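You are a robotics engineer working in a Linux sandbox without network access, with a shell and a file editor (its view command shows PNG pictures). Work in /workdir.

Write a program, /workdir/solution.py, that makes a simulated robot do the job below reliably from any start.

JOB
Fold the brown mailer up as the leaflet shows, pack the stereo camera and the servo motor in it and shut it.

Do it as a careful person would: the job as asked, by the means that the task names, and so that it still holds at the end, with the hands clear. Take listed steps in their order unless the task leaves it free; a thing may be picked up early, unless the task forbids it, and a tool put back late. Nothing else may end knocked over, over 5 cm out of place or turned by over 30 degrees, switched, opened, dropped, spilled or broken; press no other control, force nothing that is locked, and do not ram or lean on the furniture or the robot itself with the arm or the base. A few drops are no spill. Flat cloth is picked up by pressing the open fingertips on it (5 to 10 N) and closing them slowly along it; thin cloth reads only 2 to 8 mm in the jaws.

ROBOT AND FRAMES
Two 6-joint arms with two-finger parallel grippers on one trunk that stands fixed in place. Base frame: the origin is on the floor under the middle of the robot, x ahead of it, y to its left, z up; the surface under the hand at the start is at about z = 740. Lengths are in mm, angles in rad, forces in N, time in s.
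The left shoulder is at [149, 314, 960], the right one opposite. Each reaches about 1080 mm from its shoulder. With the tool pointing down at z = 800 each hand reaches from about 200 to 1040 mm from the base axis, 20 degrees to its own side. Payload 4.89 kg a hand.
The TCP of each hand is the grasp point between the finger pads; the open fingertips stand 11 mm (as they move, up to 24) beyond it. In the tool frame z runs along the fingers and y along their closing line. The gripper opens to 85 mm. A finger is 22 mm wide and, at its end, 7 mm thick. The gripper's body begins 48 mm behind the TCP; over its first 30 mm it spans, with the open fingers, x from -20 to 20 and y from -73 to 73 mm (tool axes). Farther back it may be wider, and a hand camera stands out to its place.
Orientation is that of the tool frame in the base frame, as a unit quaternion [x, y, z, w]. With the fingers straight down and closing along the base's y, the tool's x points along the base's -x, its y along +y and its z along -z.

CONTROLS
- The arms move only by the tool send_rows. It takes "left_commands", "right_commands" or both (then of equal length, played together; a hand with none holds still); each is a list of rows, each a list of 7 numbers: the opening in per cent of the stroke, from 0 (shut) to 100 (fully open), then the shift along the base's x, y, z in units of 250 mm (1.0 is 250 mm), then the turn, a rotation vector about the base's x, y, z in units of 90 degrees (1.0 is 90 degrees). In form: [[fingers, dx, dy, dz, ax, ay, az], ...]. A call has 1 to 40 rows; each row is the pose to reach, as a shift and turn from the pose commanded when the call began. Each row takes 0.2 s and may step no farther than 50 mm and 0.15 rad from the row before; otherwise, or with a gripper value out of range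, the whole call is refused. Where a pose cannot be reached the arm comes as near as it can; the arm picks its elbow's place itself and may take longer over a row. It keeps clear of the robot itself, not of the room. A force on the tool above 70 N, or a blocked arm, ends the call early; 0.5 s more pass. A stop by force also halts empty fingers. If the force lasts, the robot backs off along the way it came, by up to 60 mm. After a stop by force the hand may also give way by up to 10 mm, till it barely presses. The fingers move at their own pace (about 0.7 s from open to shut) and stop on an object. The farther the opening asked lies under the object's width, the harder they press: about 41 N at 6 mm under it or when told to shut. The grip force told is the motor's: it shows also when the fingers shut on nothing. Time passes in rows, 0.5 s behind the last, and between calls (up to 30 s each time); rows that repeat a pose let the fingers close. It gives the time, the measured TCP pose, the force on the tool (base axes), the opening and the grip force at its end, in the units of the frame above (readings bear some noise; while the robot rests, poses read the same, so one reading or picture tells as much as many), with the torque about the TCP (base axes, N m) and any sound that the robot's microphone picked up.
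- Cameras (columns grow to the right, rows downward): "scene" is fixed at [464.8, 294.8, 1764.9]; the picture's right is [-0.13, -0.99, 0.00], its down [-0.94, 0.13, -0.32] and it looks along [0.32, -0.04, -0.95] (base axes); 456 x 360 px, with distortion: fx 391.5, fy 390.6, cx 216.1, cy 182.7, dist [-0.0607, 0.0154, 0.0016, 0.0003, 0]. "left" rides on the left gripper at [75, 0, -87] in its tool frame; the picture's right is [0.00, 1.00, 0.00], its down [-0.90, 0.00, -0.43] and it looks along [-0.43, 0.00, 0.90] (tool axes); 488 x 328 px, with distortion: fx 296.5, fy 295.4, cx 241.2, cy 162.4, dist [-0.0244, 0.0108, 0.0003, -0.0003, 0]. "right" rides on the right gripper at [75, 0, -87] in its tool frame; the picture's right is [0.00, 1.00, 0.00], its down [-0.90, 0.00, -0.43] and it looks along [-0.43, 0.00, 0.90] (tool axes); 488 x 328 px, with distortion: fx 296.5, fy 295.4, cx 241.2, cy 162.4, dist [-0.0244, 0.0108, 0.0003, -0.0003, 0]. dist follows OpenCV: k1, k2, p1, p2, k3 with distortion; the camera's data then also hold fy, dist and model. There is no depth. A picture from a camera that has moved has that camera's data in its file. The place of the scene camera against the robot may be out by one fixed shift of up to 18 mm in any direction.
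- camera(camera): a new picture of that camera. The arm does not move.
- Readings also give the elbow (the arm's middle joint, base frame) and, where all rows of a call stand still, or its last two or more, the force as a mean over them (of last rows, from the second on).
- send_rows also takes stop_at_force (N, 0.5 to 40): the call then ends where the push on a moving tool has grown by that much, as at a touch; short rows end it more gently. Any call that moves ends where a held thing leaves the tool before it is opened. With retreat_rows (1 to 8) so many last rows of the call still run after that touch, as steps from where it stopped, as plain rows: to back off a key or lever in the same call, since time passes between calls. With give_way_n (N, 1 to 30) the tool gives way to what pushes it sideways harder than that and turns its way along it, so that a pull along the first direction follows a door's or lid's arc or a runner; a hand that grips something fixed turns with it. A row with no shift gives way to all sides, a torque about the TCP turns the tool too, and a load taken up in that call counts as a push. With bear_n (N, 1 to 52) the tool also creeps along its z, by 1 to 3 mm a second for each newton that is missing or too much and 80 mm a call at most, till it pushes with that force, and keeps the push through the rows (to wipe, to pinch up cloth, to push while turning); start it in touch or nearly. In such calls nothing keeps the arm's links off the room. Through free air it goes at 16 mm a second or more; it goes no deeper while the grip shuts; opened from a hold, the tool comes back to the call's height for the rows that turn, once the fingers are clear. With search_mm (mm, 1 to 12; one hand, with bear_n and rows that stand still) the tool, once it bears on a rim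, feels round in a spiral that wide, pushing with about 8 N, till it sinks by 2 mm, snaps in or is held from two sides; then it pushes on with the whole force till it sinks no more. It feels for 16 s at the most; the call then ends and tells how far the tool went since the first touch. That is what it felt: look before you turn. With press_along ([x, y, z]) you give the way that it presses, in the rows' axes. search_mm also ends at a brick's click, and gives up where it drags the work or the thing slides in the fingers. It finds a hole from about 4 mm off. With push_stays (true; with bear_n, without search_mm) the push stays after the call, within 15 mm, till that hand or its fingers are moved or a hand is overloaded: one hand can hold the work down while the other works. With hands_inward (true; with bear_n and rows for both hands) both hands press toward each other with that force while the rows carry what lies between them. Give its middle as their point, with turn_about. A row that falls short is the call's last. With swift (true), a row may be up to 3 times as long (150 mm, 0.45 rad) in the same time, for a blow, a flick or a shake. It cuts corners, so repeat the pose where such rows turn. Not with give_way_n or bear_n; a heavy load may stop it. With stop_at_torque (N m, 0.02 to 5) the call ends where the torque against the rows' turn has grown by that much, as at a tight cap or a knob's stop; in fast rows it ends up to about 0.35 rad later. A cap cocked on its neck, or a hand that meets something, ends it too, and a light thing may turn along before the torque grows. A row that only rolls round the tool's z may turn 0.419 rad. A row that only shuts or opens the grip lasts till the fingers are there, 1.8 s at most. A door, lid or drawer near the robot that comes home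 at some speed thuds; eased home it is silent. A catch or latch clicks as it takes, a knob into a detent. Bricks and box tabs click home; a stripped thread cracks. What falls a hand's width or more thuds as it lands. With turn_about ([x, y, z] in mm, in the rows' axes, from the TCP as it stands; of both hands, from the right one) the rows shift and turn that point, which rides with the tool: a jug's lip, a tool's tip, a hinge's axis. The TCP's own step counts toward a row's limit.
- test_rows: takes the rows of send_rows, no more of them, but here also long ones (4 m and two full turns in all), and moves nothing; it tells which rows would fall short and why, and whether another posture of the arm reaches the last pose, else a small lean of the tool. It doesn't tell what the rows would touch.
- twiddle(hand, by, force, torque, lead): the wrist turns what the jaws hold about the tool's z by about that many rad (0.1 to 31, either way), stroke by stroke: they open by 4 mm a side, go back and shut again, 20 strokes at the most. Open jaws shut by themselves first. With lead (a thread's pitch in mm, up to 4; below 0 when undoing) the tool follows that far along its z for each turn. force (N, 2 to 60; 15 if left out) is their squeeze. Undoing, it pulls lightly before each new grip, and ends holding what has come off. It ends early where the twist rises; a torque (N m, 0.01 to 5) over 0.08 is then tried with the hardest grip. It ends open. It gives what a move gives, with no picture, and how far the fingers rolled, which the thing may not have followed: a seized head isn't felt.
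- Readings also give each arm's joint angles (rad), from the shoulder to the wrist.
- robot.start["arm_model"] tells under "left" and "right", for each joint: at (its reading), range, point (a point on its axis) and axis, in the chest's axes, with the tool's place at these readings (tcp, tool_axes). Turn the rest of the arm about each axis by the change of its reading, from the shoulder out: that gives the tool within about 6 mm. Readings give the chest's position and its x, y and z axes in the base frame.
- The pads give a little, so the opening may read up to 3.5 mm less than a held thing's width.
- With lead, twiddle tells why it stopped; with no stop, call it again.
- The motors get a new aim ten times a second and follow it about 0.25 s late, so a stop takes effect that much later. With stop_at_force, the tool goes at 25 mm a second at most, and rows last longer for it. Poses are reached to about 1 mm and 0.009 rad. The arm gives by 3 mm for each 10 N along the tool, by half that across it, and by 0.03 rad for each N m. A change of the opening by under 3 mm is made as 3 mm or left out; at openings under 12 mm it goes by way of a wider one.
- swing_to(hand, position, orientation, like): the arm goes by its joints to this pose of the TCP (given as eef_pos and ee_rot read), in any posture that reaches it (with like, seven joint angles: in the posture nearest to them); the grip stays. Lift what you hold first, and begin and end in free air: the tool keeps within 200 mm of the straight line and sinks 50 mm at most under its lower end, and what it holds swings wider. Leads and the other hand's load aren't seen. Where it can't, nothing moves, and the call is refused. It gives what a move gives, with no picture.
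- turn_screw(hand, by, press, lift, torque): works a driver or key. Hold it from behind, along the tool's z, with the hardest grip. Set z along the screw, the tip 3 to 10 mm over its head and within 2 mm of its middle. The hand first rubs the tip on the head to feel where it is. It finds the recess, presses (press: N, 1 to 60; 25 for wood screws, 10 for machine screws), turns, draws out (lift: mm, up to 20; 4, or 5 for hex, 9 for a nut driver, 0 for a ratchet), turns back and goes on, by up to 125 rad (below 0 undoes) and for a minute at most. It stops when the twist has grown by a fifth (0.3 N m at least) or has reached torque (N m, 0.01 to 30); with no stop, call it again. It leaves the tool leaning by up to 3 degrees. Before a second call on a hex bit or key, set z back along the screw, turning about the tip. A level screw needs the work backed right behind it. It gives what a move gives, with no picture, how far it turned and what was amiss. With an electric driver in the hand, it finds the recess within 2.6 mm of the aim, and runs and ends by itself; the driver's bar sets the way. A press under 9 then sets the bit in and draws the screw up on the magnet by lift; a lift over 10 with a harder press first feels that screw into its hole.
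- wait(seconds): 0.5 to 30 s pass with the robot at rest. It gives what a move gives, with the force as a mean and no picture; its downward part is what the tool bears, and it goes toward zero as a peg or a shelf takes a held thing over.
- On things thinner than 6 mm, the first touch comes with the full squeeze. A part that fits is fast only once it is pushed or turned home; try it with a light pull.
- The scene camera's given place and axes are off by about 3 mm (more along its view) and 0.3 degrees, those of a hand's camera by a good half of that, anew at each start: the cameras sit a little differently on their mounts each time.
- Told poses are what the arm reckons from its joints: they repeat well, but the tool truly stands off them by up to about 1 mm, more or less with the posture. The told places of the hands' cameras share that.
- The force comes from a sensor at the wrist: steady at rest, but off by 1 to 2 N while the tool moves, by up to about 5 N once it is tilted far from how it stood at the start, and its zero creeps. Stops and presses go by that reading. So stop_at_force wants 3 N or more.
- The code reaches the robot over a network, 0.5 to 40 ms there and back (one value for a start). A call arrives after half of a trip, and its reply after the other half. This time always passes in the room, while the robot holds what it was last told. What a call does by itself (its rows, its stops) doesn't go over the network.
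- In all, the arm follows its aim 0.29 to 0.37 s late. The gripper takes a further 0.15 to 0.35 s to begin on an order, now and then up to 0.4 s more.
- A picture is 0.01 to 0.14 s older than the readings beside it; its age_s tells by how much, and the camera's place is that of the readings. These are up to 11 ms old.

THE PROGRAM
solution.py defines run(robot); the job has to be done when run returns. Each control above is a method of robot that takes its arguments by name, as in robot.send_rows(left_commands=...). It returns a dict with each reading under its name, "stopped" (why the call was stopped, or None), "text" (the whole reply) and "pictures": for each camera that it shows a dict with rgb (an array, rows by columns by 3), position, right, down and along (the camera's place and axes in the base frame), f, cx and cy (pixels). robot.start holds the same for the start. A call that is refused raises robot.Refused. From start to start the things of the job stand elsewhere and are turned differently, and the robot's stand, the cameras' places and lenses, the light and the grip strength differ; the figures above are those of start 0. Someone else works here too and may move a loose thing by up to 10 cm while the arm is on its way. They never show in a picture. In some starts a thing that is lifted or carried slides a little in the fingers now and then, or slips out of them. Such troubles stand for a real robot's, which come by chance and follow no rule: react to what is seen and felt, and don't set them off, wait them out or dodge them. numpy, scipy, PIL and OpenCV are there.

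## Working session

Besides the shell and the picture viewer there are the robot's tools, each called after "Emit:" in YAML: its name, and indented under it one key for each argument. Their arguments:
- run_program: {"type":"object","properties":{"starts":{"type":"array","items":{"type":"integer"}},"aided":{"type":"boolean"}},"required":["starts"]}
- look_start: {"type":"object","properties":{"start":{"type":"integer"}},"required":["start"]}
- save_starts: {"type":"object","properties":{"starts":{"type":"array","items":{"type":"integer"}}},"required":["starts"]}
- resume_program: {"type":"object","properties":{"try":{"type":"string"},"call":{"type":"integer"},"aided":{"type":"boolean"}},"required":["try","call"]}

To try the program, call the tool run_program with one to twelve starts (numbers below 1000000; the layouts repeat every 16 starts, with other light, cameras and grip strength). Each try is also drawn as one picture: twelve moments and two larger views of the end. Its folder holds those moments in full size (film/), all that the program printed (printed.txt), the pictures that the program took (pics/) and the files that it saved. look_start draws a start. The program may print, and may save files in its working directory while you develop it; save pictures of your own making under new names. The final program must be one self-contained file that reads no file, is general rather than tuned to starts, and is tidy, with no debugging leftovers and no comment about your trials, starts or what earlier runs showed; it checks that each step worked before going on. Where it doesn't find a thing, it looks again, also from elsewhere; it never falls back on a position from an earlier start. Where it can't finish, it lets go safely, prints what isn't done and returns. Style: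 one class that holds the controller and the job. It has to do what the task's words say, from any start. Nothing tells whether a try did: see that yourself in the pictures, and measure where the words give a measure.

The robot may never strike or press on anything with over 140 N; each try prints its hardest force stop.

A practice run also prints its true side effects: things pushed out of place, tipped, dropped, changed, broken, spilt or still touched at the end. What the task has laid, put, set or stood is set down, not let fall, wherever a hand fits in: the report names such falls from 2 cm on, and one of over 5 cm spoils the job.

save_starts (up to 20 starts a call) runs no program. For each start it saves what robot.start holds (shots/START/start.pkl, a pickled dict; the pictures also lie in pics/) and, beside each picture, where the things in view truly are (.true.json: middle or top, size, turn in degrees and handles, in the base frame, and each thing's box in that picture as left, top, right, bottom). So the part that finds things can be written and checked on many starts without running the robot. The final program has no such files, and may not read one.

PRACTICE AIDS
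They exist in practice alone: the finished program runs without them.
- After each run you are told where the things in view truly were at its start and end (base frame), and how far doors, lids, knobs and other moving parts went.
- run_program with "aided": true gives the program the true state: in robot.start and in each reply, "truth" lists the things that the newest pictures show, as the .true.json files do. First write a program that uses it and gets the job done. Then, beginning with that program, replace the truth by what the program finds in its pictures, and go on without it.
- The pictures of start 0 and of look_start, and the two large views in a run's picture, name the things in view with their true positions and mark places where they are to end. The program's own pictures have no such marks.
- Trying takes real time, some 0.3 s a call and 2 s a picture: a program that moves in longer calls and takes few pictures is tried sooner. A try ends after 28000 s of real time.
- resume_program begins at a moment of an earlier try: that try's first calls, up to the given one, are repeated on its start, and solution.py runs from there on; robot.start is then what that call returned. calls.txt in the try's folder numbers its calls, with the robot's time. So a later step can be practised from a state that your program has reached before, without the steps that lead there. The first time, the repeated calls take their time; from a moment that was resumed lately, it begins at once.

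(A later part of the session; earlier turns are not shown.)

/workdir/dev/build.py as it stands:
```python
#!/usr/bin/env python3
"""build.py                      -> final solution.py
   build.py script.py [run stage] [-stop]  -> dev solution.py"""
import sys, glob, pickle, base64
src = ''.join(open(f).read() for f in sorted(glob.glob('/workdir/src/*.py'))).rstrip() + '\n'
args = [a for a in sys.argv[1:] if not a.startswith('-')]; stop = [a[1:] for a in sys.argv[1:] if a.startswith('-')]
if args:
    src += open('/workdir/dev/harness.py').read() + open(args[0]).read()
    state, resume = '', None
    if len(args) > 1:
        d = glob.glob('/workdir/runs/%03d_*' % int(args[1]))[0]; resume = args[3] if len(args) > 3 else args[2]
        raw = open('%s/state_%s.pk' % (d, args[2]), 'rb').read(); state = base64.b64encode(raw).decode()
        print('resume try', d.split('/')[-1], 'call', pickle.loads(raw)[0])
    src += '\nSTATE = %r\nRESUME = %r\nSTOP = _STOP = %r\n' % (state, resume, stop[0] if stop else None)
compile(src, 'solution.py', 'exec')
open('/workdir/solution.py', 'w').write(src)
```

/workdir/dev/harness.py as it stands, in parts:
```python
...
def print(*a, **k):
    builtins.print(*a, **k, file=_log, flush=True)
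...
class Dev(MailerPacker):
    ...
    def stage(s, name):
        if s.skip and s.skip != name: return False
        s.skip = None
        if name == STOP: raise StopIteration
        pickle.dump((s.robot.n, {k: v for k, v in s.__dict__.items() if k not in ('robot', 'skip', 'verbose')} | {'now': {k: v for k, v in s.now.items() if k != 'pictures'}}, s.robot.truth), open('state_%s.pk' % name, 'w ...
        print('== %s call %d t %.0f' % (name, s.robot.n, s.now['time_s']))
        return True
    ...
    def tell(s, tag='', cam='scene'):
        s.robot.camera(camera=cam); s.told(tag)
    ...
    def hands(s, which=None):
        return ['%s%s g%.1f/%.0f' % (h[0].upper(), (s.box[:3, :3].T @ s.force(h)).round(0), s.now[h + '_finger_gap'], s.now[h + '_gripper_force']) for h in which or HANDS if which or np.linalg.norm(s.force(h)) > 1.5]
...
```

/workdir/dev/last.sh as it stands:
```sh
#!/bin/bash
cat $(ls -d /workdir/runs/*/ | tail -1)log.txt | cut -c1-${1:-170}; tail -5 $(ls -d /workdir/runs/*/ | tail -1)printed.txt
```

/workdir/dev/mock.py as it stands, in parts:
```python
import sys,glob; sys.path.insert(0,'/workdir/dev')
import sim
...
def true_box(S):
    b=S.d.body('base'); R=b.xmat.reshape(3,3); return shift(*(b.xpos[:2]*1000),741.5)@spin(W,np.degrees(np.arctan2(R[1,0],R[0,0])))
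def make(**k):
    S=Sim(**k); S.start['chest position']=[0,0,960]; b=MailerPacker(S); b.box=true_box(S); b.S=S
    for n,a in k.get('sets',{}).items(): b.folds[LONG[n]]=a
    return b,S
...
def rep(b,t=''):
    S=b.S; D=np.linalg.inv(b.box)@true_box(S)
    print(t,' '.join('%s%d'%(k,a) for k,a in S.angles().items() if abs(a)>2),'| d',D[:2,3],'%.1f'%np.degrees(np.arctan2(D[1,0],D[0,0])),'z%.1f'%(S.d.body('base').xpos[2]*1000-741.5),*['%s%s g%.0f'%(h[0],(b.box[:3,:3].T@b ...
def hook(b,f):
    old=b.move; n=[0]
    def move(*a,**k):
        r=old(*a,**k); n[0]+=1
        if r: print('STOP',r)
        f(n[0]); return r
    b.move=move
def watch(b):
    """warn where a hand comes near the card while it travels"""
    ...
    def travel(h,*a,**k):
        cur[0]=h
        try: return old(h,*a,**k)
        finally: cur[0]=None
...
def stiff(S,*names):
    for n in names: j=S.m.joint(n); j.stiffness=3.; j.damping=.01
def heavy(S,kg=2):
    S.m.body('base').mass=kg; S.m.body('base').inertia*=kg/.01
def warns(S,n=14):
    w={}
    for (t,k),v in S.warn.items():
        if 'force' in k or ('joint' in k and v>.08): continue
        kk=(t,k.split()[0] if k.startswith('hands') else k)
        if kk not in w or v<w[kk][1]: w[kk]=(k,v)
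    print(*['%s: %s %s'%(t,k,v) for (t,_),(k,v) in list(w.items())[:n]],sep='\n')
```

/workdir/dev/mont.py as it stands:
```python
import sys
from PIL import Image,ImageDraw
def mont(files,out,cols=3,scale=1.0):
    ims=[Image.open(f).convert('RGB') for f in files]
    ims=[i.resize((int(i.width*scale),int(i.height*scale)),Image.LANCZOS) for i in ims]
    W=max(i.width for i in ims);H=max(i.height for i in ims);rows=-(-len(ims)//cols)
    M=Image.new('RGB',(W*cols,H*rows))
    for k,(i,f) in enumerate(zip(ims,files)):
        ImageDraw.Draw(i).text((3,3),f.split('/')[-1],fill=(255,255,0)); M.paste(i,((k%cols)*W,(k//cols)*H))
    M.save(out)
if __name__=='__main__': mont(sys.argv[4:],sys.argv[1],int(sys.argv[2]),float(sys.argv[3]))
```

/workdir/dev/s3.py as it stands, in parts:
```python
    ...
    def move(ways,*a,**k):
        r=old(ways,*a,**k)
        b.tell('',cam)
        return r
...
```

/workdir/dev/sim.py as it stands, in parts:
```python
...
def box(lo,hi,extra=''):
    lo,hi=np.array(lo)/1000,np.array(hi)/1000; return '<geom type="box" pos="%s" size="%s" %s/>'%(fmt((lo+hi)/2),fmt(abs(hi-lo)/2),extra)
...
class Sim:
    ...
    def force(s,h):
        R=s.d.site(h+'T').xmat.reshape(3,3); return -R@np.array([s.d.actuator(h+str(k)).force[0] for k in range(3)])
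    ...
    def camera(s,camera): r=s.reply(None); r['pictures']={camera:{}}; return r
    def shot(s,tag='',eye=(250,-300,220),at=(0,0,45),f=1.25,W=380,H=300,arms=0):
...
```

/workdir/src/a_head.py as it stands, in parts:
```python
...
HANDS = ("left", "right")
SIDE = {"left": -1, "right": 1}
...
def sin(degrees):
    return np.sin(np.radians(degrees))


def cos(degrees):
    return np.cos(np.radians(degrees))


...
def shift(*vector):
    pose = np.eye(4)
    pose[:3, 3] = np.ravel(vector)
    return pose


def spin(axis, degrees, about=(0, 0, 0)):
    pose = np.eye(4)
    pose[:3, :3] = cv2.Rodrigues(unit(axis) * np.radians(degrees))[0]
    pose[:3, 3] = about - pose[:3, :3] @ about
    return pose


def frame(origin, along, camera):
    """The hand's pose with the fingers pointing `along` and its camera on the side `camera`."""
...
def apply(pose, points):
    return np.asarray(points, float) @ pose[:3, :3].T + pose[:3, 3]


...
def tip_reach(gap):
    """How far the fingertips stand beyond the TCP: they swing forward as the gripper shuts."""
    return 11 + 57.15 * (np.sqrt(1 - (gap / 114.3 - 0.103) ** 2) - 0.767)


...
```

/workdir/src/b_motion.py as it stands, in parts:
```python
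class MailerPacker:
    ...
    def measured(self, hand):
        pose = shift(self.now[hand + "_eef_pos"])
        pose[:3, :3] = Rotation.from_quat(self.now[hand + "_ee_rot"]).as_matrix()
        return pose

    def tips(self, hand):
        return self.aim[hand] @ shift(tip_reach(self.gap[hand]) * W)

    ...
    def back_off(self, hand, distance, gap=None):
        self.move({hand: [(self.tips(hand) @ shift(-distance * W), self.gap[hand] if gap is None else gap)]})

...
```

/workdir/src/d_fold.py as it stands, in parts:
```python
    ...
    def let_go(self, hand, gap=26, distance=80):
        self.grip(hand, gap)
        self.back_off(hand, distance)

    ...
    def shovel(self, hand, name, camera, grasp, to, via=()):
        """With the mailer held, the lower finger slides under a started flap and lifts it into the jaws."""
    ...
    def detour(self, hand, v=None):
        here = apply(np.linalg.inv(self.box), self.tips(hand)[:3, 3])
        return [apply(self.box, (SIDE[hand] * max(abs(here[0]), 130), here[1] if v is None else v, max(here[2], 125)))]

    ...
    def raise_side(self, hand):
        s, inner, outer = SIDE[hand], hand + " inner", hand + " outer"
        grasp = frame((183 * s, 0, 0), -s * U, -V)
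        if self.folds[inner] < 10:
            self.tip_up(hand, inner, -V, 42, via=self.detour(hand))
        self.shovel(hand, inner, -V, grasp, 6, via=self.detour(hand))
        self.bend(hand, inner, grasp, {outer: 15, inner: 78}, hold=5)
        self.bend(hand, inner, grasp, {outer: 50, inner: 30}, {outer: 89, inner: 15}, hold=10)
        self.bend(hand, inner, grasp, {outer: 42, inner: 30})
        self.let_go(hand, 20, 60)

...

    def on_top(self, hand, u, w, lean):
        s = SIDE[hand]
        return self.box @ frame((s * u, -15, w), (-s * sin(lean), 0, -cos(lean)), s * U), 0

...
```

```bash
cd /workdir && for r in 027 029 030 031; do echo "--- $r"; cut -c1-140 runs/${r}_start11/log.txt | tail -34; done
```

```text
--- 027
   m157 [65.9  0.  82.6] R[2. 1. 3.] g19.6/0 L[ 2. -1. 11.] g14.0/0
   m158 [74.5  0.   7. ] R[-2.  1.  2.] g33.3/1 L[ 3. -1. 10.] g14.0/0
   m159 [84.5  0.   7. ] R[-6. -1.  2.] g9.2/26 L[ 3. -1. 10.] g14.3/0
  T rolled f88 lbe87 lfe83 li32 lo38 rbe89 rfe89 ri110 ro90 rt69 | d [-2.  0.] 0 z741 tilt0  L[ 3. -1. 10.] g14.3/0 R[-6. -1.  2.] g9.2/26
   m161 [84.5  0.   7. ] R[-1. -0.  0.] g24.4/0 L[ 1. -1. 10.] g14.3/0
   m162 [83.   0.  80.5] R[ 0. -0.  0.] g0.0/20 L[ 0. -0.  9.] g14.0/0
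   m163 [83.   0.  48.5] R[ 4. -5. 32.] g0.0/16 L[3. 0. 8.] g14.0/0
   m164 [83.   0.  56.5] R[ 1. -2. 13.] g0.0/16 L[ 3. -0.  9.] g14.0/0
   m165 [83.   0.  55.3] R[ 1. -2. 14.] g0.0/16 L[ 3. -0.  9.] g14.0/0
  T seated lbe86 lfe83 li32 lo37 l-3 rbe88 rfe88 ri64 ro58 rt53 | d [-2.  0.] 0 z741 tilt0  L[ 3. -0.  9.] g14.0/0 R[ 1. -2. 14.] g0.0/16
== lroll call 166 t 394
   m167 [-89.2  -8.4 126.3] L[ 1. -0. -0.] g12.9/0 R[ 2. -2. 14.] g0.0/17
  T off b91 f88 lfe83 li32 rbe88 rfe88 ri64 ro58 rt53 | d [-2.  1.] 0 z741 tilt0  R[ 2. -2. 14.] g0.0/17
   m169 [-210.    0.  105.] L[ 1. -3. -2.] g0.0/21 R[ 1. -2. 14.] g0.0/16
   m170 [-65.9  -0.   82.6] L[ 0. -1.  1.] g19.9/0 R[ 0. -2. 14.] g0.0/16
  T  lbe89 lfe89 li54 lo90 lt9 rbe87 rfe88 ri65 ro59 rt53 | d [ 0. -0.] 0 z741 tilt0  L[ 0. -1.  1.] g19.9/0 R[ 0. -2. 14.] g0.0/16
   m172 [-74.5  -0.    7. ] L[3. 0. 1.] g33.6/1 R[ 0. -2. 14.] g0.0/16
  T  b91 f88 lbe90 lfe90 li140 lo90 lt9 rfe88 ri65 ro59 rt53 | d [ 0. -0.] 0 z741 tilt0  L[3. 0. 1.] g33.6/1 R[ 0. -2. 14.] g0.0/16
   m174 [-84.5   0.    7. ] L[-1.  1.  0.] g9.2/22 R[ 0. -1. 14.] g0.0/16
  T  b91 f88 lbe89 lfe89 li121 lo90 lt57 rfe88 ri65 ro59 rt53 | d [ 0. -0.] 0 z741 tilt0  L[-1.  1.  0.] g9.2/22 R[ 0. -1. 14.] g0.0/16
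   m176 [-84.5   0.    7. ] L[2. 1. 0.] g24.4/1 R[ 0. -2. 14.] g0.0/16
   m177 [-83.    0.   80.5] L[ 1.  0. -0.] g0.0/19 R[-3.  0. 13.] g0.0/16
   m178 [-83.    0.   48.5] L[-1. -3. 14.] g0.0/19 R[-4.  0. 13.] g0.0/16
   m179 [-83.    0.   45.5] L[-1. -4. 21.] g0.0/19 R[-3.  1. 13.] g0.0/16
   m180 [-83.    0.   42.5] L[-2. -6. 29.] g0.0/19 R[-3.  1. 12.] g0.0/16
   m181 [-83.    0.   56.5] L[ 1. -0.  0.] g0.0/19 R[-2. -0. 13.] g0.0/16
   m182 [-83.    0.   53.5] L[1. 1. 1.] g0.0/20 R[-3.  0. 13.] g0.0/17
   m183 [-83.    0.   50.5] L[ 0. -0.  7.] g0.0/20 R[-3.  0. 13.] g0.0/16
   m184 [-83.    0.   47.9] L[-1. -2. 15.] g0.0/19 R[-2.  0. 13.] g0.0/16
  T seated lbe85 lfe82 li96 lo31 lt31 rbe87 rfe86 ri65 ro58 rt53 | d [-1.  0.] 0 z741 tilt0  L[-1. -2. 15.] g0.0/19 R[-2.  0. 13.] g0.0/16
== clear call 185 t 428
   m186 [-203.   -60.   207.9] [205.  -61.  215.3] L[ 1. -0. -0.] g0.0/20 R[-0.  0.  0.] g0.0/20
  T clear lbe76 lfe74 li62 lo39 lt20 rfe85 ri60 ro57 rt50 | d [-8.1 -4.9] 1 z741 tilt0 
== end call 187 t 430
--- 029
== roll call 154 t 366
  T  b90 f88 lbe85 lfe83 li32 lo36 rfe85 ri4 ro50 | d [1. 2.] 1 z742 tilt1  L[ 1.  0. 11.] g14.0/0
   m156 [210.   0. 105.] R[1. 1. 1.] g0.0/21 L[ 1. -1. 12.] g14.0/0
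   m157 [65.9  0.  82.6] R[1. 1. 2.] g19.6/0 L[ 2. -1. 10.] g14.0/0
   m158 [74.5  0.   7. ] R[-2.  1.  2.] g33.3/1 L[ 3. -1. 10.] g14.0/0
   m159 [84.5  0.   7. ] R[-6. -0.  3.] g9.2/22 L[ 2. -0. 10.] g14.0/0
   m160 [84.5  0.   0. ] R[-5.  0.  8.] g9.5/22 L[ 2. -0. 10.] g14.0/0
  T rolled b91 f87 lbe86 lfe82 li32 lo38 rfe89 ri109 ro89 rt70 | d [-2.  0.] 0 z741 tilt0  L[ 2. -0. 10.] g14.0/0 R[-5.  0.  8.] g9.5/22
   m162 [84.5  0.   0. ] R[-0. -1.  1.] g23.5/0 L[ 1. -0. 10.] g14.0/0
   m163 [83.   0.  80.5] R[-5.  0. -0.] g8.1/26 L[ 4. -0.  8.] g14.0/0
   m164 [83.   0.  48.5] R[ 6. -4. 27.] g8.4/26 L[ 1. -0.  9.] g14.0/0
   m165 [83.   0.  56.5] R[ 3. -1.  8.] g8.4/26 L[ 1. -1.  9.] g14.0/0
   m166 [83.   0.  53.9] R[ 4. -2. 15.] g8.4/26 L[ 1. -0.  9.] g14.0/0
  T seated lbe86 lfe81 li32 lo33 l-2 rfe90 ri130 ro90 rt34 | d [-1.  0.] 0 z741 tilt0  L[ 1. -0.  9.] g14.0/0 R[ 4. -2. 15.] g8.4/26
== lroll call 167 t 398
   m168 [-89.2  -8.4 126.3] L[ 1.  0. -0.] g12.9/0 R[ 5. -2. 15.] g8.4/26
  T off b91 f88 lfe81 li32 rfe90 ri130 ro90 rt34 | d [-1.  0.] 0 z741 tilt0  R[ 5. -2. 15.] g8.4/26
   m170 [-210.    0.  105.] L[ 1. -3. -2.] g0.0/21 R[ 4. -2. 15.] g8.4/26
   m171 [-65.9   0.   82.6] L[0. 0. 1.] g19.9/0 R[ 3. -2. 15.] g8.4/26
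   m172 [-74.5   0.    7. ] L[2. 0. 0.] g33.6/1 R[ 3. -2. 15.] g8.4/25
   m173 [-84.5   0.    7. ] L[-3.  1.  0.] g9.2/23 R[ 2. -2. 14.] g8.4/26
   m174 [-84.5   0.    0. ] L[-4.  3.  5.] g9.2/24 R[ 3. -1. 15.] g8.4/26
  T rolled b91 f87 lbe90 lfe90 li119 lo90 lt60 rfe90 ri129 ro90 rt35 | d [-1.  1.] 0 z741 tilt0  L[-4.  3.  5.] g9.2/24 R[ 3. -1. 15.] g8.4/
   m176 [-84.5   0.    0. ] L[2. 0. 0.] g23.5/1 R[ 2. -2. 14.] g8.4/26
   m177 [-83.    0.   80.5] L[ 1.  0. -0.] g0.0/21 R[-1. -1. 13.] g8.4/26
   m178 [-83.    0.   48.5] L[-3. -5. 34.] g0.0/15 R[-3. -0. 12.] g8.4/26
   m179 [-83.    0.   56.5] L[ 1. -2. 14.] g0.0/16 R[-3. -1. 12.] g8.4/26
  T seated f87 lbe87 lfe91 li90 lo50 lt30 rfe90 ri129 ro90 rt35 | d [-2.  1.] 0 z741 tilt0  L[ 1. -2. 14.] g0.0/16 R[-3. -1. 12.] g8.4/26
== clear call 180 t 430
   m181 [-203.   -60.   216.5] [204.  -60.  213.9] L[ 1. -0. -0.] g0.0/21 R[0. 0. 0.] g4.8/26
  T clear b87 f86 lbe83 lfe83 li74 rfe90 ri160 ro90 rt-36 | d [185.  -58.2] 0 z852 tilt45 
== end call 182 t 433
--- 030
== drag call 160 t 384
centre [90.0, 69.7, 110.4] R[-0.  1.  1.] g9.2/20
ease 10 [89.8, 69.6, 108.1] R[-3.  1.  0.] g11.5/2
down [89.8, 69.6, 108.1] R[-1.  0.  3.] g11.5/2
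shut [90.0, 69.3, 110.7] R[1. 0. 2.] g9.2/20
ease 12 [89.8, 69.4, 108.6] R[-1. -0.  0.] g12.3/0
down [89.8, 69.5, 108.5] R[-2.  0.  1.] g12.3/0
shut [90.0, 69.2, 110.9] R[ 1. -1.  1.] g9.2/26
ease 14 [89.8, 69.6, 107.4] R[-1. -0. -0.] g14.3/1
down [89.8, 69.6, 107.3] R[-0.  0.  1.] g14.3/0
shut [90.0, 69.3, 110.8] R[ 0. -0.  0.] g9.2/26
ease 12 [89.8, 69.5, 108.0] R[-2. -1.  0.] g12.3/1
down [89.8, 69.5, 108.0] R[-1. -1.  0.] g12.3/1
shut [90.0, 69.4, 110.6] R[ 1. -0.  3.] g9.2/26
opened [89.1, 69.4, 99.1] R[-1. -0.  0.] g30.5/0
== end call 192 t 411
--- 031
== rside call 108 t 271
   [119] stopped in row 8 (right hand): the held thing left the tool; the commanded pose is now the measured one
  T rside f67 lbe65 lfe65 li31 rbe76 rfe79 ri20 ro49 | d [ 1. -1.] 0 z742 tilt0  L[ 2. -2. -0.] g2.8/21 R[ 2.  2. -0.] g19.9/0
== swap2 call 123 t 310
  T swap b53 f67 lbe65 lfe65 li31 rbe76 rfe79 ri20 ro49 | d [ 1. -1.] 0 z742 tilt0  L[ 2. -2. -1.] g26.0/0 R[ 1. -2. 10.] g3.1/21
== lside call 131 t 323
   [136] stopped in row 16 (left hand): the held thing left the tool; the commanded pose is now the measured one
  T lside f67 lbe76 lfe73 li32 lo44 rbe76 rfe79 ri20 ro49 | d [ 1. -1.] 0 z742 tilt1  R[ 1. -0.  3.] g2.8/21
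== right call 140 t 351
  T  f67 lbe76 lfe73 li32 lo44 rbe76 rfe79 ri20 ro49 | d [ 1. -1.] 0 z742 tilt1  R[ 1. -0.  3.] g2.8/21
  T righted b91 f90 lbe86 lfe85 li32 lo36 rfe87 ri20 | d [2. 0.] 0 z742 tilt0  L[ 0. -2. 15.] g14.0/0 R[ 1.  1. -0.] g26.0/0
== roll call 150 t 367
  T  b91 f90 lbe86 lfe85 li32 lo36 rfe87 ri20 | d [2. 0.] 0 z742 tilt0  L[ 0. -2. 15.] g14.0/0 R[ 1.  1. -0.] g26.0/0
   m152 [205. -15.  70.] R[2. 2. 1.] g0.0/21 L[ 1. -2. 15.] g14.0/0
  T  b91 f90 lbe86 lfe86 li32 lo36 l-3 ri20 ro49 | d [0. 1.] 0 z742 tilt0  L[ 1. -2. 15.] g14.0/0 R[2. 2. 1.] g0.0/21
   m154 [112. -15.  60.] R[3. 2. 0.] g0.0/21 L[ 2. -1. 14.] g14.0/0
  T  f91 lbe87 lfe86 li32 lo36 rbe88 rfe88 ri20 ro75 | d [0. 1.] 0 z742 tilt1  L[ 2. -1. 14.] g14.0/0 R[3. 2. 0.] g0.0/21
Traceback (most recent call last):
  File "solution.py", line 507, in run
    script(b)
    ~~~~~~^^^
  File "solution.py", line 537, in script
    film(b,'right'); b.fold_top('right'); del b.move
                     ~~~~~~~~~~^^^^^^^^^
  File "solution.py", line 414, in fold_top
    self.move({hand: [self.on_top(hand, *place) for place in
    ~~~~~~~~~^^^^^^^^^^^^^^^^^^^^^^^^^^^^^^^^^^^^^^^^^^^^^^^
TypeError: film.<locals>.move() takes 1 positional argument but 3 were given
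```

```bash
cd /workdir && cat > dev/s4.py <<'E'
def script(b):
    b.verbose=False
    s=1;hand='right'
    def it(u,w,gap,a,v=0):
        along = np.array([0,sin(a),-cos(a)])
        return b.box @ frame((s*u,v,w+11*sin(a)), along, -V), gap
    def t(tag):
        b.robot.camera(camera='left' if tag[0]=='!' else hand); tr=b.robot.truth
        m=apply(np.linalg.inv(b.box),(b.measured(hand)@shift(tip_reach(b.now[hand+'_finger_gap'])*W))[:3,3])
        print(tag,[tr['brown mailer right '+n]['now'] for n in ('outer wall','wall top','inner wall')],m,*b.hands([hand]),'tq',b.box[:3,:3].T@np.array(b.now[hand+'_torque'])*10, 'box', (np.linalg.inv(b.box)@b.true_box())[:3,3])
    if b.stage('drag'):
        b.move({hand:[it(82.5,6,9,8)]*2}); t('centre')
        b.move({hand:[it(82.5,6,14,8)]*5+[it(82.5,14,14,20,15),it(82.5,15,14,38,30)]},step=4,turn=4); t('lean')
        b.move({hand:[it(82.5,15,0,38,30)]*6}); t('shut')
        for w in (11,7,3,-1,-5,-9):
            b.move({hand:[it(82.5,w,0,38,30)]*2}); t('w%d'%w)
            if b.force(hand)[2]>50: break
        b.move({hand:[it(82.5,5,0,38,30)]*2+[it(82.5,5,26,38,30)]*5}); t('opened')
        for w in (1,-3,-6):
            b.move({hand:[it(82.5,w,26,38,30)]*2}); t('w%d'%w)
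        b.move({hand:[it(82.5,15,26,38,30)]*2}); t('up')
E
python dev/build.py dev/s4.py 28 drag
```

```text
resume try 028_start11 call 160
```

Emit:
resume_program:
  try: "028_start11"
  call: 160
  aided: true

```text
start 11: the program ran to its end; ended at 405 s after 28 calls; force stops 0; side effects: parts mailer left front ear is still touched; parts mailer left back ear is still touched; parts mailer left dust is still touched; picture: runs/034_start11/film.png
truly, at the start (base frame, mm): brown mailer middle [726.0, 93.0, 741.0], turned -52.0 degrees; stereo camera middle [968.0, -101.0, 750.0], turned -35.0 degrees; brown mailer inside top [730.0, 95.0, 743.0], turned -52.0 degrees; servo motor middle [513.0, 191.0, 749.0], turned 97.0 degrees; brown mailer left inner wall middle [613.0, 236.0, 741.0], turned to 0.0 degrees (shut 90.0, open 0.0); brown mailer left wall top middle [633.0, 211.0, 741.0], turned to 0.0 degrees (shut 90.0, open 0.0); mailer leaflet middle [787.0, -260.0, 873.0], turned 180.0 degrees; stapler arm middle [309.0, -340.0, 781.0], turned to -0.0 degrees (shut 0.0, open 9.0); brown mailer left outer wall middle [653.0, 185.0, 741.0], turned to -0.0 degrees (shut 90.0, open 0.0); brown mailer left front ear middle [595.0, 127.0, 741.0], turned to -0.0 degrees (shut 90.0, open 0.0); brown mailer left back ear middle [723.0, 229.0, 741.0], turned to 0.0 degrees (shut 90.0, open 0.0); stapler middle [310.0, -340.0, 756.0], turned 160.0 degrees; brown mailer right front ear middle [730.0, -44.0, 741.0], turned to -0.0 degrees (shut 90.0, open 0.0); brown mailer left lid wing middle [795.0, 273.0, 741.0], turned to 0.0 degrees (shut 90.0, open 0.0); brown mailer front wall middle [661.0, 41.0, 741.0], turned to 0.0 degrees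 (shut 90.0, open 0.0); wiring chart middle [790.0, -466.0, 880.0], turned 0.0 degrees
truly, at the end (base frame, mm): brown mailer middle [415.0, 12.0, 742.0], turned -88.0 degrees; stereo camera middle [968.0, -101.0, 750.0], turned -35.0 degrees; brown mailer inside top [419.0, 12.0, 743.0], turned -88.0 degrees; servo motor middle [245.0, 10.0, 749.0], turned 180.0 degrees; brown mailer right inner wall middle [418.0, -69.0, 772.0], turned to 91.5 degrees (shut 90.0, open 0.0); brown mailer right outer wall middle [418.0, -76.0, 771.0], turned to 89.5 degrees (shut 90.0, open 0.0); brown mailer right back ear middle [448.0, -72.0, 769.0], turned to 89.5 degrees (shut 90.0, open 0.0); brown mailer right wall top middle [418.0, -73.0, 801.0], turned to 87.8 degrees (shut 90.0, open 0.0); brown mailer right front ear middle [387.0, -74.0, 770.0], turned to 89.5 degrees (shut 90.0, open 0.0); brown mailer left front ear middle [382.0, 99.0, 770.0], turned to 83.9 degrees (shut 90.0, open 0.0); brown mailer left back ear middle [442.0, 99.0, 769.0], turned to 86.7 degrees (shut 90.0, open 0.0); brown mailer left outer wall middle [412.0, 124.0, 760.0], turned to 38.5 degrees (shut 90.0, open 0.0); brown mailer left wall top middle [411.0, 149.0, 780.0], turned to 1.3 degrees (shut 90.0, open 0.0); brown mailer left inner wall middle [411.0, 161.0, 810.0], turned to 32.0 degrees (shut 90.0, open 0.0); brown mailer left lid wing middle [467.0, 113.0, 853.0], turned to -1.6 degrees (shut 90.0, open 0.0); brown mailer right lid wing middle [473.0, -84.0, 854.0], turned to 0.1 degrees (shut 90.0, open 0.0)
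truly, parts that move: brown mailer left inner wall turns from 90 (shut) to 0 (open) degrees: 0 at the start, 0 to 32 on the way, 32 at the end; brown mailer left wall top turns from 90 (shut) to 0 (open) degrees: 0 at the start, 0 to 1.3 on the way, 1.3 at the end; stapler arm turns from 0 (shut) to 9 (open) degrees: -0 at the start, -0 to -0 on the way, -0 at the end; brown mailer left outer wall turns from 90 (shut) to 0 (open) degrees: -0 at the start, -0 to 38.9 on the way, 38.5 at the end; brown mailer left front ear turns from 90 (shut) to 0 (open) degrees: -0 at the start, -0 to 84 on the way, 83.9 at the end; brown mailer left back ear turns from 90 (shut) to 0 (open) degrees: 0 at the start, 0 to 86.9 on the way, 86.7 at the end; brown mailer right front ear turns from 90 (shut) to 0 (open) degrees: -0 at the start, -0 to 89.8 on the way, 89.5 at the end; brown mailer left lid wing turns from 90 (shut) to 0 (open) degrees: 0 at the start, -1.6 to 0 on the way, -1.6 at the end
```

```bash
cd /workdir && dev/last.sh
```

```text
== drag call 160 t 384
centre [90.0, 69.5, 110.5] [82.8  0.1  7.1] R[ 2. -1.  1.] g9.2/2 tq [ 0.2 -0.   0. ] box [-2.  0.  0.]
lean [89.7, 69.7, 107.1] [82.6 29.5 21.9] R[-2. -0.  1.] g14.3/0 tq [-0.7 -1.  -1.1] box [-2.  1.  0.]
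shut [90.0, 69.8, 110.3] [82.4 29.9 21.7] R[-1. -2.  0.] g9.5/26 tq [-0.1 -1.7  0.6] box [-2.  1.  0.]
w11 [90.0, 69.9, 110.2] [82.5 30.2 20.5] R[ 1. -1.  7.] g9.2/26 tq [-3.8 -1.1  0.9] box [-2.  1.  0.]
w7 [90.0, 69.9, 110.2] [82.4 30.2 20.5] R[ 1. -0. 18.] g9.5/26 tq [-0.1 -1.5  2.1] box [-2.  1.  0.]
w3 [90.0, 70.3, 109.8] [82.3 30.3 20.3] R[ 2. -1. 27.] g9.5/26 tq [ 1.3 -2.2  1.4] box [-2.  1.  0.]
   [173] heard: click, click
w-1 [90.0, 80.1, 100.3] [82.5 30.2 17. ] R[ 2. -2. 29.] g9.5/26 tq [ 2.6 -2.1  1.4] box [-2.  1.  0.]
w-5 [90.0, 80.4, 100.0] [82.4 30.7 13.2] R[ 2. -1. 29.] g9.5/26 tq [ 3.5 -2.7  1.3] box [-2.  1.  0.]
w-9 [90.0, 81.5, 100.0] [82.4 30.6 11.8] R[ 3. -3. 38.] g9.5/26 tq [-0.3 -2.2  2.5] box [-2.  1.  0.]
opened [89.7, 82.6, 100.0] [82.4 29.8 11.6] R[-1.  0.  1.] g26.3/0 tq [-0.3 -1.  -0.8] box [-2.  1.  0.]
w1 [89.9, 82.6, 100.0] [82.2 29.5 10.6] R[ 0. -0. 10.] g26.3/0 tq [-3.5  0.4 -0.1] box [-2.  1.  0.]
w-3 [90.3, 86.1, 100.0] [81.2 29.1  9.9] R[-1. -3. 17.] g26.3/0 tq [-4.6 -0.2 -0.6] box [-2.  1.  0.]
w-6 [90.3, 86.1, 100.0] [81.4 28.9  9.3] R[-2. -2. 23.] g26.3/0 tq [-7.3 -0.8 -0.8] box [-2.  1.  0.]
up [89.5, 87.8, 91.5] [82.5 29.9 21.8] R[-1.  0.  0.] g26.3/0 tq [-0.3 -0.6 -0.7] box [-2.  1.  0.]
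== end call 188 t 405
```

```bash
cd /workdir && python - <<'E'
s=open('src/d_fold.py').read()
i=s.index('    def on_top(')
s=s[:i]+'''    def roll_side(self, hand):
        """Pushes the inner wall over the top and down into the mailer, then squeezes it against the outer one."""
        s = SIDE[hand]

        def inner_tip(u, w, lean, gap):
            along = spin(U, 8)[:3, :3] @ (-s * sin(lean) * U - cos(lean) * W)
            middle = s * u * U + w * W + gap / 2 * (s * cos(lean) * U - sin(lean) * W)
            return self.box @ frame(middle, along, -V), gap

        self.travel(hand, *inner_tip(215, 105, 45, 0), self.detour(hand))
        self.move({hand: [inner_tip(185, 45, 45, 0), inner_tip(160, 62, 45, 0), inner_tip(130, 82, 42, 0),
                          inner_tip(88, 98, 32, 0), inner_tip(66, 94, 20, 0), inner_tip(56, 84, 8, 20)]}, step=8)
        self.move({hand: [inner_tip(54, 80, 4, 38), inner_tip(52, 76, 0, 54), inner_tip(49, 56, 0, 54),
                          inner_tip(50, 44, 0, 48), inner_tip(52, 30, 0, 41), inner_tip(55, 16, 0, 37),
                          inner_tip(58, 7, 0, 33)]}, step=5)
        self.move({hand: [inner_tip(u, 7, 0, 87 - u) for u in (60, 63, 66, 69, 72, 75)] + [inner_tip(85, 7, 0, 0)] * 5})

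    def astride(self, hand, height, gap, lean=38, v=30):
        """The fingers stand on both sides of a rolled wall, their lowest corners at this height."""
        return self.box @ frame((85 * SIDE[hand], v, height + 11 * sin(lean)), (0, sin(lean), -cos(lean)), -V), gap

    def seat_tabs(self, hand):
        """The pads keep the tabs over their slots while the leaning hand's palm presses the wall's top down."""
        self.move({hand: [self.astride(hand, 6, 14, 8, 0)] * 4 + [self.astride(hand, 14, 14, 20, 15), self.astride(hand, 13, 14)]
                   + [self.astride(hand, 13, 0)] * 5}, 4, 4)
        self.move({hand: [self.astride(hand, -10, 0)] * 4}, step=2)
        self.move({hand: [self.astride(hand, 0, 0)] + [self.astride(hand, 0, 16)] * 4 + [self.astride(hand, -6, 16)] * 3}, step=3)
        self.move({hand: [self.astride(hand, 8, 16)] + [self.astride(hand, 8, 0)] * 4 + [self.astride(hand, 5, 0)]}, step=8)
'''
s=s.replace("self.shovel(hand, inner, -V, grasp, 6, via","self.shovel(hand, inner, -V, grasp, 0, via")
open('src/d_fold.py','w').write(s)
E
cat > dev/s3.py <<'E'
def look(b,tag,cam='scene'):
    b.tell(tag,cam); b.box=b.true_box()
def film(b,cam):
    old=b.move
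    def move(ways,*a,**k):
        r=old(ways,*a,**k)
        b.tell('',cam)
        return r
    b.move=move
def script(b):
    b.verbose=True
    if b.stage('roll'):
        look(b,'')
        film(b,'right'); b.roll_side('right'); del b.move
    if b.stage('rlock'):
        film(b,'right'); b.seat_tabs('right'); del b.move
    if b.stage('lroll'):
        b.back_off('left',80); look(b,'')
        film(b,'left'); b.roll_side('left'); del b.move
    if b.stage('llock'):
        film(b,'left'); b.seat_tabs('left'); del b.move
    if b.stage('clear'):
        for h in HANDS: b.let_go(h,24,90)
        b.move({h:[(shift(b.box[:3,:3]@(150*SIDE[h],0,60))@b.tips(h),24)] for h in HANDS}); look(b,'clear')
E
cat > dev/t2.py <<'E'
import sys; sys.path.insert(0,'/workdir/dev')
from mock import *
b,S=make(c=(420,15),yaw=-90,mu=.9,sets=dict(fw=89,bw=89,rfe=85,rbe=85,lfe=75,lbe=75,row=48,low=36,liw=30,riw=20)); watch(b); stiff(S,'fw','bw'); heavy(S)
view={'eye':(30,-520,260),'at':(0,0,90),'f':1.1,'arms':0}
def sh(t): S.shot(t,**view); rep(b,t)
def hk(k):
    sh('m%d'%k); S.tag='m%d'%(k+1)
hook(b,hk)
try:
    b.roll_side('right'); b.seat_tabs('right'); b.roll_side('left'); b.seat_tabs('left')
finally:
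    S.film(cols=6); warns(S,30)
E
python dev/t2.py 2>&1 | tail -40 | cut -c1-150; python dev/build.py dev/s3.py 33 roll
```

```text
m4 rfe90 lfe84 fw89 rbe90 lbe84 bw89 riw91 rwt91 row89 liw30 low31 | d [-1.5  0.2] -0.0 z-0.2 r[-4.  2. -2.] g10
m5 rfe90 lfe84 fw89 rbe90 lbe84 bw89 riw91 rwt91 row89 liw30 low32 | d [-1.4  0.4] 0.1 z-0.2 r[-4. -1.  0.] g10
STOP stopped in row 9 (right hand): the force on the tool changed by as much as was asked
m6 rfe90 lfe84 fw89 rbe90 lbe84 bw89 riw90 rwt92 row89 liw30 low32 | d [-1.3  0.3] -0.0 z-0.2 r[-3.  2.  2.] g10
m7 rfe90 lfe84 fw89 rbe90 lbe84 bw89 riw90 rwt91 row89 liw30 low33 | d [-1.3  0.2] -0.1 z-0.3 r[-2.  2. 33.] g16
m8 rfe90 lfe84 fw89 rbe90 lbe84 bw89 riw90 rwt91 row89 liw30 low32 | d [-1.2  0.3] -0.1 z-0.2 r[-6.  3. 13.] g10
m9 rfe90 lfe84 fw89 rbe90 lbe84 bw89 riw91 rwt91 row89 liw30 low32 | d [-1.1  0.4] 0.0 z-0.2 r[-5. -2. 10.] g10
m10 rfe90 lfe88 fw89 rbe90 lbe88 bw89 riw91 rwt90 row89 liw53 lwt35 low65 | d [-0.2  2.4] 1.6 z-0.2 l[-1.  0.  1.] g20 r[ 0. -5.  5.] g10
m11 rfe90 lfe89 fw89 rbe90 lbe89 bw89 riw91 rwt91 row89 liw82 lwt102 low12 | d [-0.1  2.4] 1.9 z-0.2 l[-2.  0.  5.] g33 r[-0. -3.  5.] g10
m12 rfe90 lfe91 fw89 rbe90 lbe91 bw89 riw91 rwt91 row89 liw87 lwt98 low22 | d [-0.3  2.3] 1.7 z-0.2 l[4. 0. 4.] g3 r[-4. -5.  4.] g10
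m13 rfe90 lfe90 fw89 rbe90 lbe90 bw89 riw91 rwt91 row89 liw93 lwt86 low23 | d [-0.3  2.5] 1.6 z-0.2 l[-3. -0.  0.] g3 r[-4. -6.  3.] g10
STOP stopped in row 12 (left hand): the force on the tool changed by as much as was asked
m14 rfe90 lfe89 fw90 rbe90 lbe90 bw89 riw90 rwt91 row89 liw87 lwt97 low22 | d [-0.2  1.9] 1.6 z-0.2 l[0. 0. 5.] g3 r[-0. -4.  2.] g10
m15 rfe90 lfe84 fw89 rbe90 lbe84 bw89 riw90 rwt91 row89 liw109 lwt75 | d [-0.2  1.8] 1.6 z-0.3 l[ 6.  3. 43.] g16 r[-4. -0.  1.] g10
m16 rfe90 lfe89 fw89 rbe90 lbe90 bw89 riw91 rwt91 row89 liw90 lwt94 low19 | d [-0.2  1.5] 1.2 z-0.2 l[-3.  4. 13.] g3 r[-4. -4.  1.] g10
m3: touch right link rwt 1.23
m3: touch right link row 0.29
m4: touch right link row 0.15
m5: touch right link riw 1.32
m5: touch right link row 0.42
m6: touch right link row 0.52
m7: touch right link row 0.14
m7: touch right palm rwt 1.02
m8: touch right palm rwt 1.0
m8: touch right link riw 1.84
m8: touch right link row 0.48
m9: touch right link row 0.27
m10: touch right link row 0.12
m11: touch right link row 0.15
m11: touch left link lfe 4.28
m12: touch left link lfe 0.34
m12: touch right link row 0.42
m13: touch left link lfe 1.16
m13: touch right link row 0.36
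m14: touch left link lfe 0.26
m14: touch right link row 0.27
m15: touch left link lfe 0.48
m15: touch right link row 0.25
m16: touch left link lfe 0.96
m16: touch right link row 0.43
resume try 033_start11 call 155
```

```bash
cd /workdir && python - <<'E'
s=open('src/d_fold.py').read()
s=s.replace('''inner_tip(215, 105, 45, 0), self.detour(hand))
        self.move({hand: [inner_tip(185, 45, 45, 0), inner_tip(160, 62, 45, 0), inner_tip(130, 82, 42, 0),
                          inner_tip(88, 98, 32, 0), inner_tip(66, 94, 20, 0), inner_tip(56, 84, 8, 20)]}, step=8)''','''inner_tip(210, 105, 45, 0), self.detour(hand))
        self.move({hand: [inner_tip(185, 55, 45, 0), inner_tip(160, 58, 45, 0), inner_tip(130, 78, 42, 0),
                          inner_tip(88, 98, 32, 0), inner_tip(66, 94, 20, 0), inner_tip(56, 84, 8, 20)]}, step=8)''')
s=s.replace("self.astride(hand, -10, 0)] * 4","self.astride(hand, -8, 0)] * 4")
open('src/d_fold.py','w').write(s)
E
python dev/build.py dev/s3.py 33 roll
```

```text
resume try 033_start11 call 155
```

Emit:
resume_program:
  try: "033_start11"
  call: 155
  aided: true

```text
start 11: the program ran to its end; ended at 439 s after 41 calls; force stops 0; side effects: parts mailer right side is still touched; parts mailer right inner is still touched; picture: runs/035_start11/film.png
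truly, at the start (base frame, mm): brown mailer middle [726.0, 93.0, 741.0], turned -52.0 degrees; stereo camera middle [968.0, -101.0, 750.0], turned -35.0 degrees; brown mailer inside top [730.0, 95.0, 743.0], turned -52.0 degrees; servo motor middle [513.0, 191.0, 749.0], turned 97.0 degrees; brown mailer left inner wall middle [613.0, 236.0, 741.0], turned to 0.0 degrees (shut 90.0, open 0.0); brown mailer left wall top middle [633.0, 211.0, 741.0], turned to 0.0 degrees (shut 90.0, open 0.0); mailer leaflet middle [787.0, -260.0, 873.0], turned 180.0 degrees; stapler arm middle [309.0, -340.0, 781.0], turned to -0.0 degrees (shut 0.0, open 9.0); brown mailer left outer wall middle [653.0, 185.0, 741.0], turned to -0.0 degrees (shut 90.0, open 0.0); brown mailer left front ear middle [595.0, 127.0, 741.0], turned to -0.0 degrees (shut 90.0, open 0.0); brown mailer left back ear middle [723.0, 229.0, 741.0], turned to 0.0 degrees (shut 90.0, open 0.0); stapler middle [310.0, -340.0, 756.0], turned 160.0 degrees; brown mailer right front ear middle [730.0, -44.0, 741.0], turned to -0.0 degrees (shut 90.0, open 0.0); brown mailer left lid wing middle [795.0, 273.0, 741.0], turned to 0.0 degrees (shut 90.0, open 0.0); brown mailer front wall middle [661.0, 41.0, 741.0], turned to 0.0 degrees (shut 90.0, open 0.0); wiring chart middle [790.0, -466.0, 880.0], turned 0.0 degrees
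truly, at the end (base frame, mm): brown mailer middle [370.0, -158.0, 837.0], turned -87.0 degrees; stereo camera middle [968.0, -101.0, 750.0], turned -35.0 degrees; servo motor middle [245.0, 10.0, 749.0], turned 180.0 degrees; brown mailer right outer wall middle [375.0, -231.0, 895.0], turned to 88.8 degrees (shut 90.0, open 0.0); brown mailer right inner wall middle [375.0, -214.0, 896.0], turned to 110.6 degrees (shut 90.0, open 0.0); brown mailer right wall top middle [376.0, -218.0, 924.0], turned to 49.9 degrees (shut 90.0, open 0.0); brown mailer right front ear middle [344.0, -229.0, 895.0], turned to 89.4 degrees (shut 90.0, open 0.0); brown mailer right lid wing middle [433.0, -208.0, 974.0], turned to -0.9 degrees (shut 90.0, open 0.0); brown mailer back wall middle [425.0, -145.0, 863.0], turned to 89.5 degrees (shut 90.0, open 0.0); brown mailer front wall middle [315.0, -150.0, 866.0], turned to 87.3 degrees (shut 90.0, open 0.0); brown mailer lid middle [427.0, -116.0, 939.0], turned to -1.0 degrees (shut 90.0, open 0.0); brown mailer left inner wall middle [366.0, -71.0, 837.0], turned to 96.9 degrees (shut 90.0, open 0.0); brown mailer left wall top middle [366.0, -57.0, 863.0], turned to 82.3 degrees (shut 90.0, open 0.0); brown mailer left outer wall middle [366.0, -65.0, 834.0], turned to 89.6 degrees (shut 90.0, open 0.0); brown mailer left front ear middle [334.0, -69.0, 835.0], turned to 89.4 degrees (shut 90.0, open 0.0); brown mailer tuck flap middle [430.0, -89.0, 1013.0], turned to -0.0 degrees (shut 90.0, open 0.0)
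truly, parts that move: brown mailer left inner wall turns from 90 (shut) to 0 (open) degrees: 0 at the start, 0 to 139.5 on the way, 96.9 at the end; brown mailer left wall top turns from 90 (shut) to 0 (open) degrees: 0 at the start, 0 to 85.1 on the way, 82.3 at the end; stapler arm turns from 0 (shut) to 9 (open) degrees: -0 at the start, -0 to -0 on the way, -0 at the end; brown mailer left outer wall turns from 90 (shut) to 0 (open) degrees: -0 at the start, -0 to 90.5 on the way, 89.6 at the end; brown mailer left front ear turns from 90 (shut) to 0 (open) degrees: -0 at the start, -0 to 89.9 on the way, 89.4 at the end; brown mailer left back ear turns from 90 (shut) to 0 (open) degrees: 0 at the start, 0 to 89.9 on the way, 89.5 at the end; brown mailer right front ear turns from 90 (shut) to 0 (open) degrees: -0 at the start, -0 to 90 on the way, 89.4 at the end; brown mailer left lid wing turns from 90 (shut) to 0 (open) degrees: 0 at the start, -1.9 to 0.5 on the way, -1.4 at the end
```

```bash
cd /workdir && dev/last.sh
```

```text
== roll call 155 t 361
  T  b91 f87 lbe84 lfe76 li32 lo21 l-3 rfe81 ri24 | d [0. 1.] 2 z741 tilt0  L[-1. -1. 15.] g12.9/0
   m157 [210.  -0. 105.] R[1. 1. 1.] g0.0/21 L[ 0. -2. 14.] g12.9/0
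  T  b91 f87 lbe84 lfe76 li32 lo21 l-3 ri24 | d [-0.  0.] 0 z742 tilt0  L[ 0. -2. 14.] g12.9/0 R[1. 1. 1.] g0.0/21
   m159 [65.9 -0.  82.6] R[1. 1. 2.] g19.9/0 L[ 1. -2. 14.] g12.9/0
  T  lbe84 lfe76 li32 lo21 rbe90 rfe90 ri50 ro90 rt13 | d [-0.  0.] 0 z742 tilt0  L[ 1. -2. 14.] g12.9/0 R[1. 1. 2.] g19.9/0
   m161 [74.5  0.   7. ] R[-2.  1.  2.] g33.3/0 L[ 1. -1. 13.] g12.9/0
  T  f88 lbe84 lfe76 li32 lo21 rbe89 rfe89 ri140 ro90 rt8 | d [0. 1.] 0 z742 tilt0  L[ 1. -1. 13.] g12.9/0 R[-2.  1.  2.] g33.3/0
   m163 [85.  0.  7.] R[-1.  0.  1.] g9.2/20 L[ 1. -1. 13.] g12.9/0
  T  f88 lbe84 lfe76 li32 lo21 rbe89 rfe89 ri121 ro90 rt58 | d [-0.  0.] 0 z742 tilt0  L[ 1. -1. 13.] g12.9/0 R[-1.  0.  1.] g9.2/20
== rlock call 164 t 380
   m165 [85.  30.  19.8] R[ 0. -1.  1.] g9.5/26 L[ 2. -1. 12.] g12.9/0
  T  lbe84 lfe75 li32 lo19 rbe89 rfe89 ri121 ro90 rt57 | d [2.2 5.9] 2 z743 tilt1  L[ 2. -1. 12.] g12.9/0
   m167 [85.  30.  -1.2] R[ 5. -2. 37.] g9.5/26 L[ 1. -0. 12.] g12.9/0
  T  lbe84 lfe75 li32 lo19 rbe89 rfe89 ri118 ro90 rt61 | d [1.2 6. ] 2 z741 tilt0  L[ 1. -0. 12.] g12.9/0 R[ 5. -2. 37.] g9.5/26
   m169 [85.  30.   0.8] R[ 1. -4. 28.] g16.5/0 L[ 1. -0. 12.] g12.9/0
  T  lbe84 lfe75 li32 lo19 rbe89 rfe89 ri107 ro90 rt68 | d [1.2 6. ] 2 z741 tilt0  L[ 1. -0. 12.] g12.9/0 R[ 1. -4. 28.] g16.5/0
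   m171 [85.  30.  11.8] R[ 0. -1.  5.] g9.5/26 L[ 1. -0. 12.] g12.9/0
  T  lbe84 lfe75 li32 lo20 rbe89 rfe89 ri119 ro90 rt60 | d [1.2 6. ] 2 z741 tilt0  L[ 1. -0. 12.] g12.9/0 R[ 0. -1.  5.] g9.5/26
== lroll call 172 t 395
   m173 [-88.2  -4.7 117.9] L[ 1. -0. -0.] g12.9/0 R[-1.  2.  4.] g9.2/26
  T  b91 f88 lfe75 rbe89 rfe89 ri118 ro90 rt60 | d [0.3 9. ] 0 z742 tilt0  R[-1.  2.  4.] g9.2/26
   m175 [-210.    0.  105.] L[ 1. -3. -2.] g0.0/21 R[-0.  0.  4.] g9.2/26
  T  b91 f88 li32 lo21 rbe89 rfe89 ri118 ro90 rt60 | d [-1.  0.] 0 z741 tilt0  L[ 1. -3. -2.] g0.0/21 R[-0.  0.  4.] g9.2/26
   m177 [-65.9   0.   82.6] L[ 0. -0.  1.] g19.9/0 R[-0.  2.  7.] g9.2/26
  T  lbe88 lfe88 li66 lo82 lt10 rbe89 rfe89 ri118 ro90 rt60 | d [-1.  0.] 0 z742 tilt0  R[-0.  2.  7.] g9.2/26
   m179 [-74.5  -0.    7. ] L[ 2.  1. -0.] g33.6/1 R[-1. -1.  7.] g9.2/25
  T  b89 f85 lbe89 lfe89 li139 lo90 lt8 rfe89 ri118 ro90 rt61 | d [-1.  0.] 0 z742 tilt0  L[ 2.  1. -0.] g33.6/1 R[-1. -1.  7.] g9.2/25
   m181 [-85.   0.   7.] L[-0.  0.  0.] g9.2/26 R[1. 1. 4.] g9.2/26
  T  b89 f86 lbe89 lfe89 li121 lo90 lt57 rfe89 ri118 ro90 rt61 | d [0. 0.] 0 z742 tilt0  R[1. 1. 4.] g9.2/26
== llock call 182 t 415
   m183 [-85.   30.   19.8] L[ 1. -2.  1.] g9.2/26 R[0. 1. 8.] g9.2/26
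  T  b89 f86 lbe89 lfe89 li121 lo90 lt58 rfe89 ri117 ro90 rt61 | d [0. 1.] 0 z741 tilt0  L[ 1. -2.  1.] g9.2/26 R[0. 1. 8.] g9.2/26
   m185 [-85.   30.   -1.2] L[-2. -2. 39.] g9.2/26 R[1. 3. 8.] g9.2/26
  T  b89 f86 lbe89 lfe89 li113 lo90 lt66 rfe89 ri117 ro90 rt61 | d [0. 1.] -1 z741 tilt0  L[-2. -2. 39.] g9.2/26 R[1. 3. 8.] g9.2/26
   [187] heard: click, click
   m187 [-85.   30.    0.8] L[ 4. -3. 24.] g16.5/0 R[1. 2. 8.] g9.2/26
  T  b89 f86 lbe89 lfe89 li95 lo90 lt85 rfe89 ri117 ro90 rt62 | d [0. 1.] -1 z741 tilt0  L[ 4. -3. 24.] g16.5/0 R[1. 2. 8.] g9.2/26
   m189 [-85.   30.   11.8] L[ 1. -4.  9.] g9.5/26 R[1. 1. 6.] g9.2/26
  T  b89 f86 lbe89 lfe89 li96 lo89 lt83 rfe89 ri117 ro90 rt62 | d [0. 0.] 0 z741 tilt0  L[ 1. -4.  9.] g9.5/26 R[1. 1. 6.] g9.2/26
== clear call 190 t 430
   m191 [-85.   30.   11.8] L[ 3. -0.  0.] g24.4/0 R[-0.  1.  2.] g9.2/26
   m192 [-85.  -25.4  82.7] L[ 3. -1. -0.] g24.4/0 R[ 0. -5. 14.] g9.2/26
   m193 [84.7 21.  11.8] R[-0.  1.  3.] g24.4/0 L[ 3. -0. -0.] g24.4/0
   m194 [ 84.7 -34.4  82.7] R[-1.  1. -1.] g24.9/1 L[ 3. -0. -0.] g24.4/0
   [195] left hand out of reach, approached as far as the arm can: row 5 (row 5: the arm would meet the robot's body; short by 14.0 mm and 0.0 rad)
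   m195 [-221.9  -26.2  138. ] [234.2 -34.9 142.2] L[ 3. -1. -0.] g24.4/0 R[-1.  1. -0.] g24.9/2
  T clear b89 f87 lfe89 li96 lo89 lt82 rfe89 ri110 ro88 rt49 | d [167.1 -57.9] 1 z837 tilt20  L[ 3. -1. -0.] g24.4/0
== end call 196 t 439
```

```bash
cd /workdir && ls runs/035_start11/film runs/035_start11/pics | tr '\n' ' '; python dev/mont.py pics/m.png 3 1.0 $(ls runs/035_start11/film/*.png | sed -n '5p;7p;9,12p')
```

```text
runs/035_start11/film: 00_321s.png 01_341s.png 02_360s.png 03_360s.png 04_361s.png 05_361s.png 06_380s.png 07_396s.png 08_421s.png 09_421s.png 10_439s.png 11_439s.png  runs/035_start11/pics: 200_scene.json 200_scene.png 201_scene.json 201_scene.png 203_right.json 203_right.png 205_right.json 205_right.png 207_right.json 207_right.png 210_right.json 210_right.png 212_right.json 212_right.png 214_right.json 214_right.png 216_right.json 216_right.png 218_right.json 218_right.png 220_scene.json 220_scene.png 222_left.json 222_left.png 224_left.json 224_left.png 226_left.json 226_left.png 228_left.json 228_left.png 231_left.json 231_left.png 233_left.json 233_left.png 235_left.json 235_left.png 237_left.json 237_left.png 243_scene.json 243_scene.png 
```

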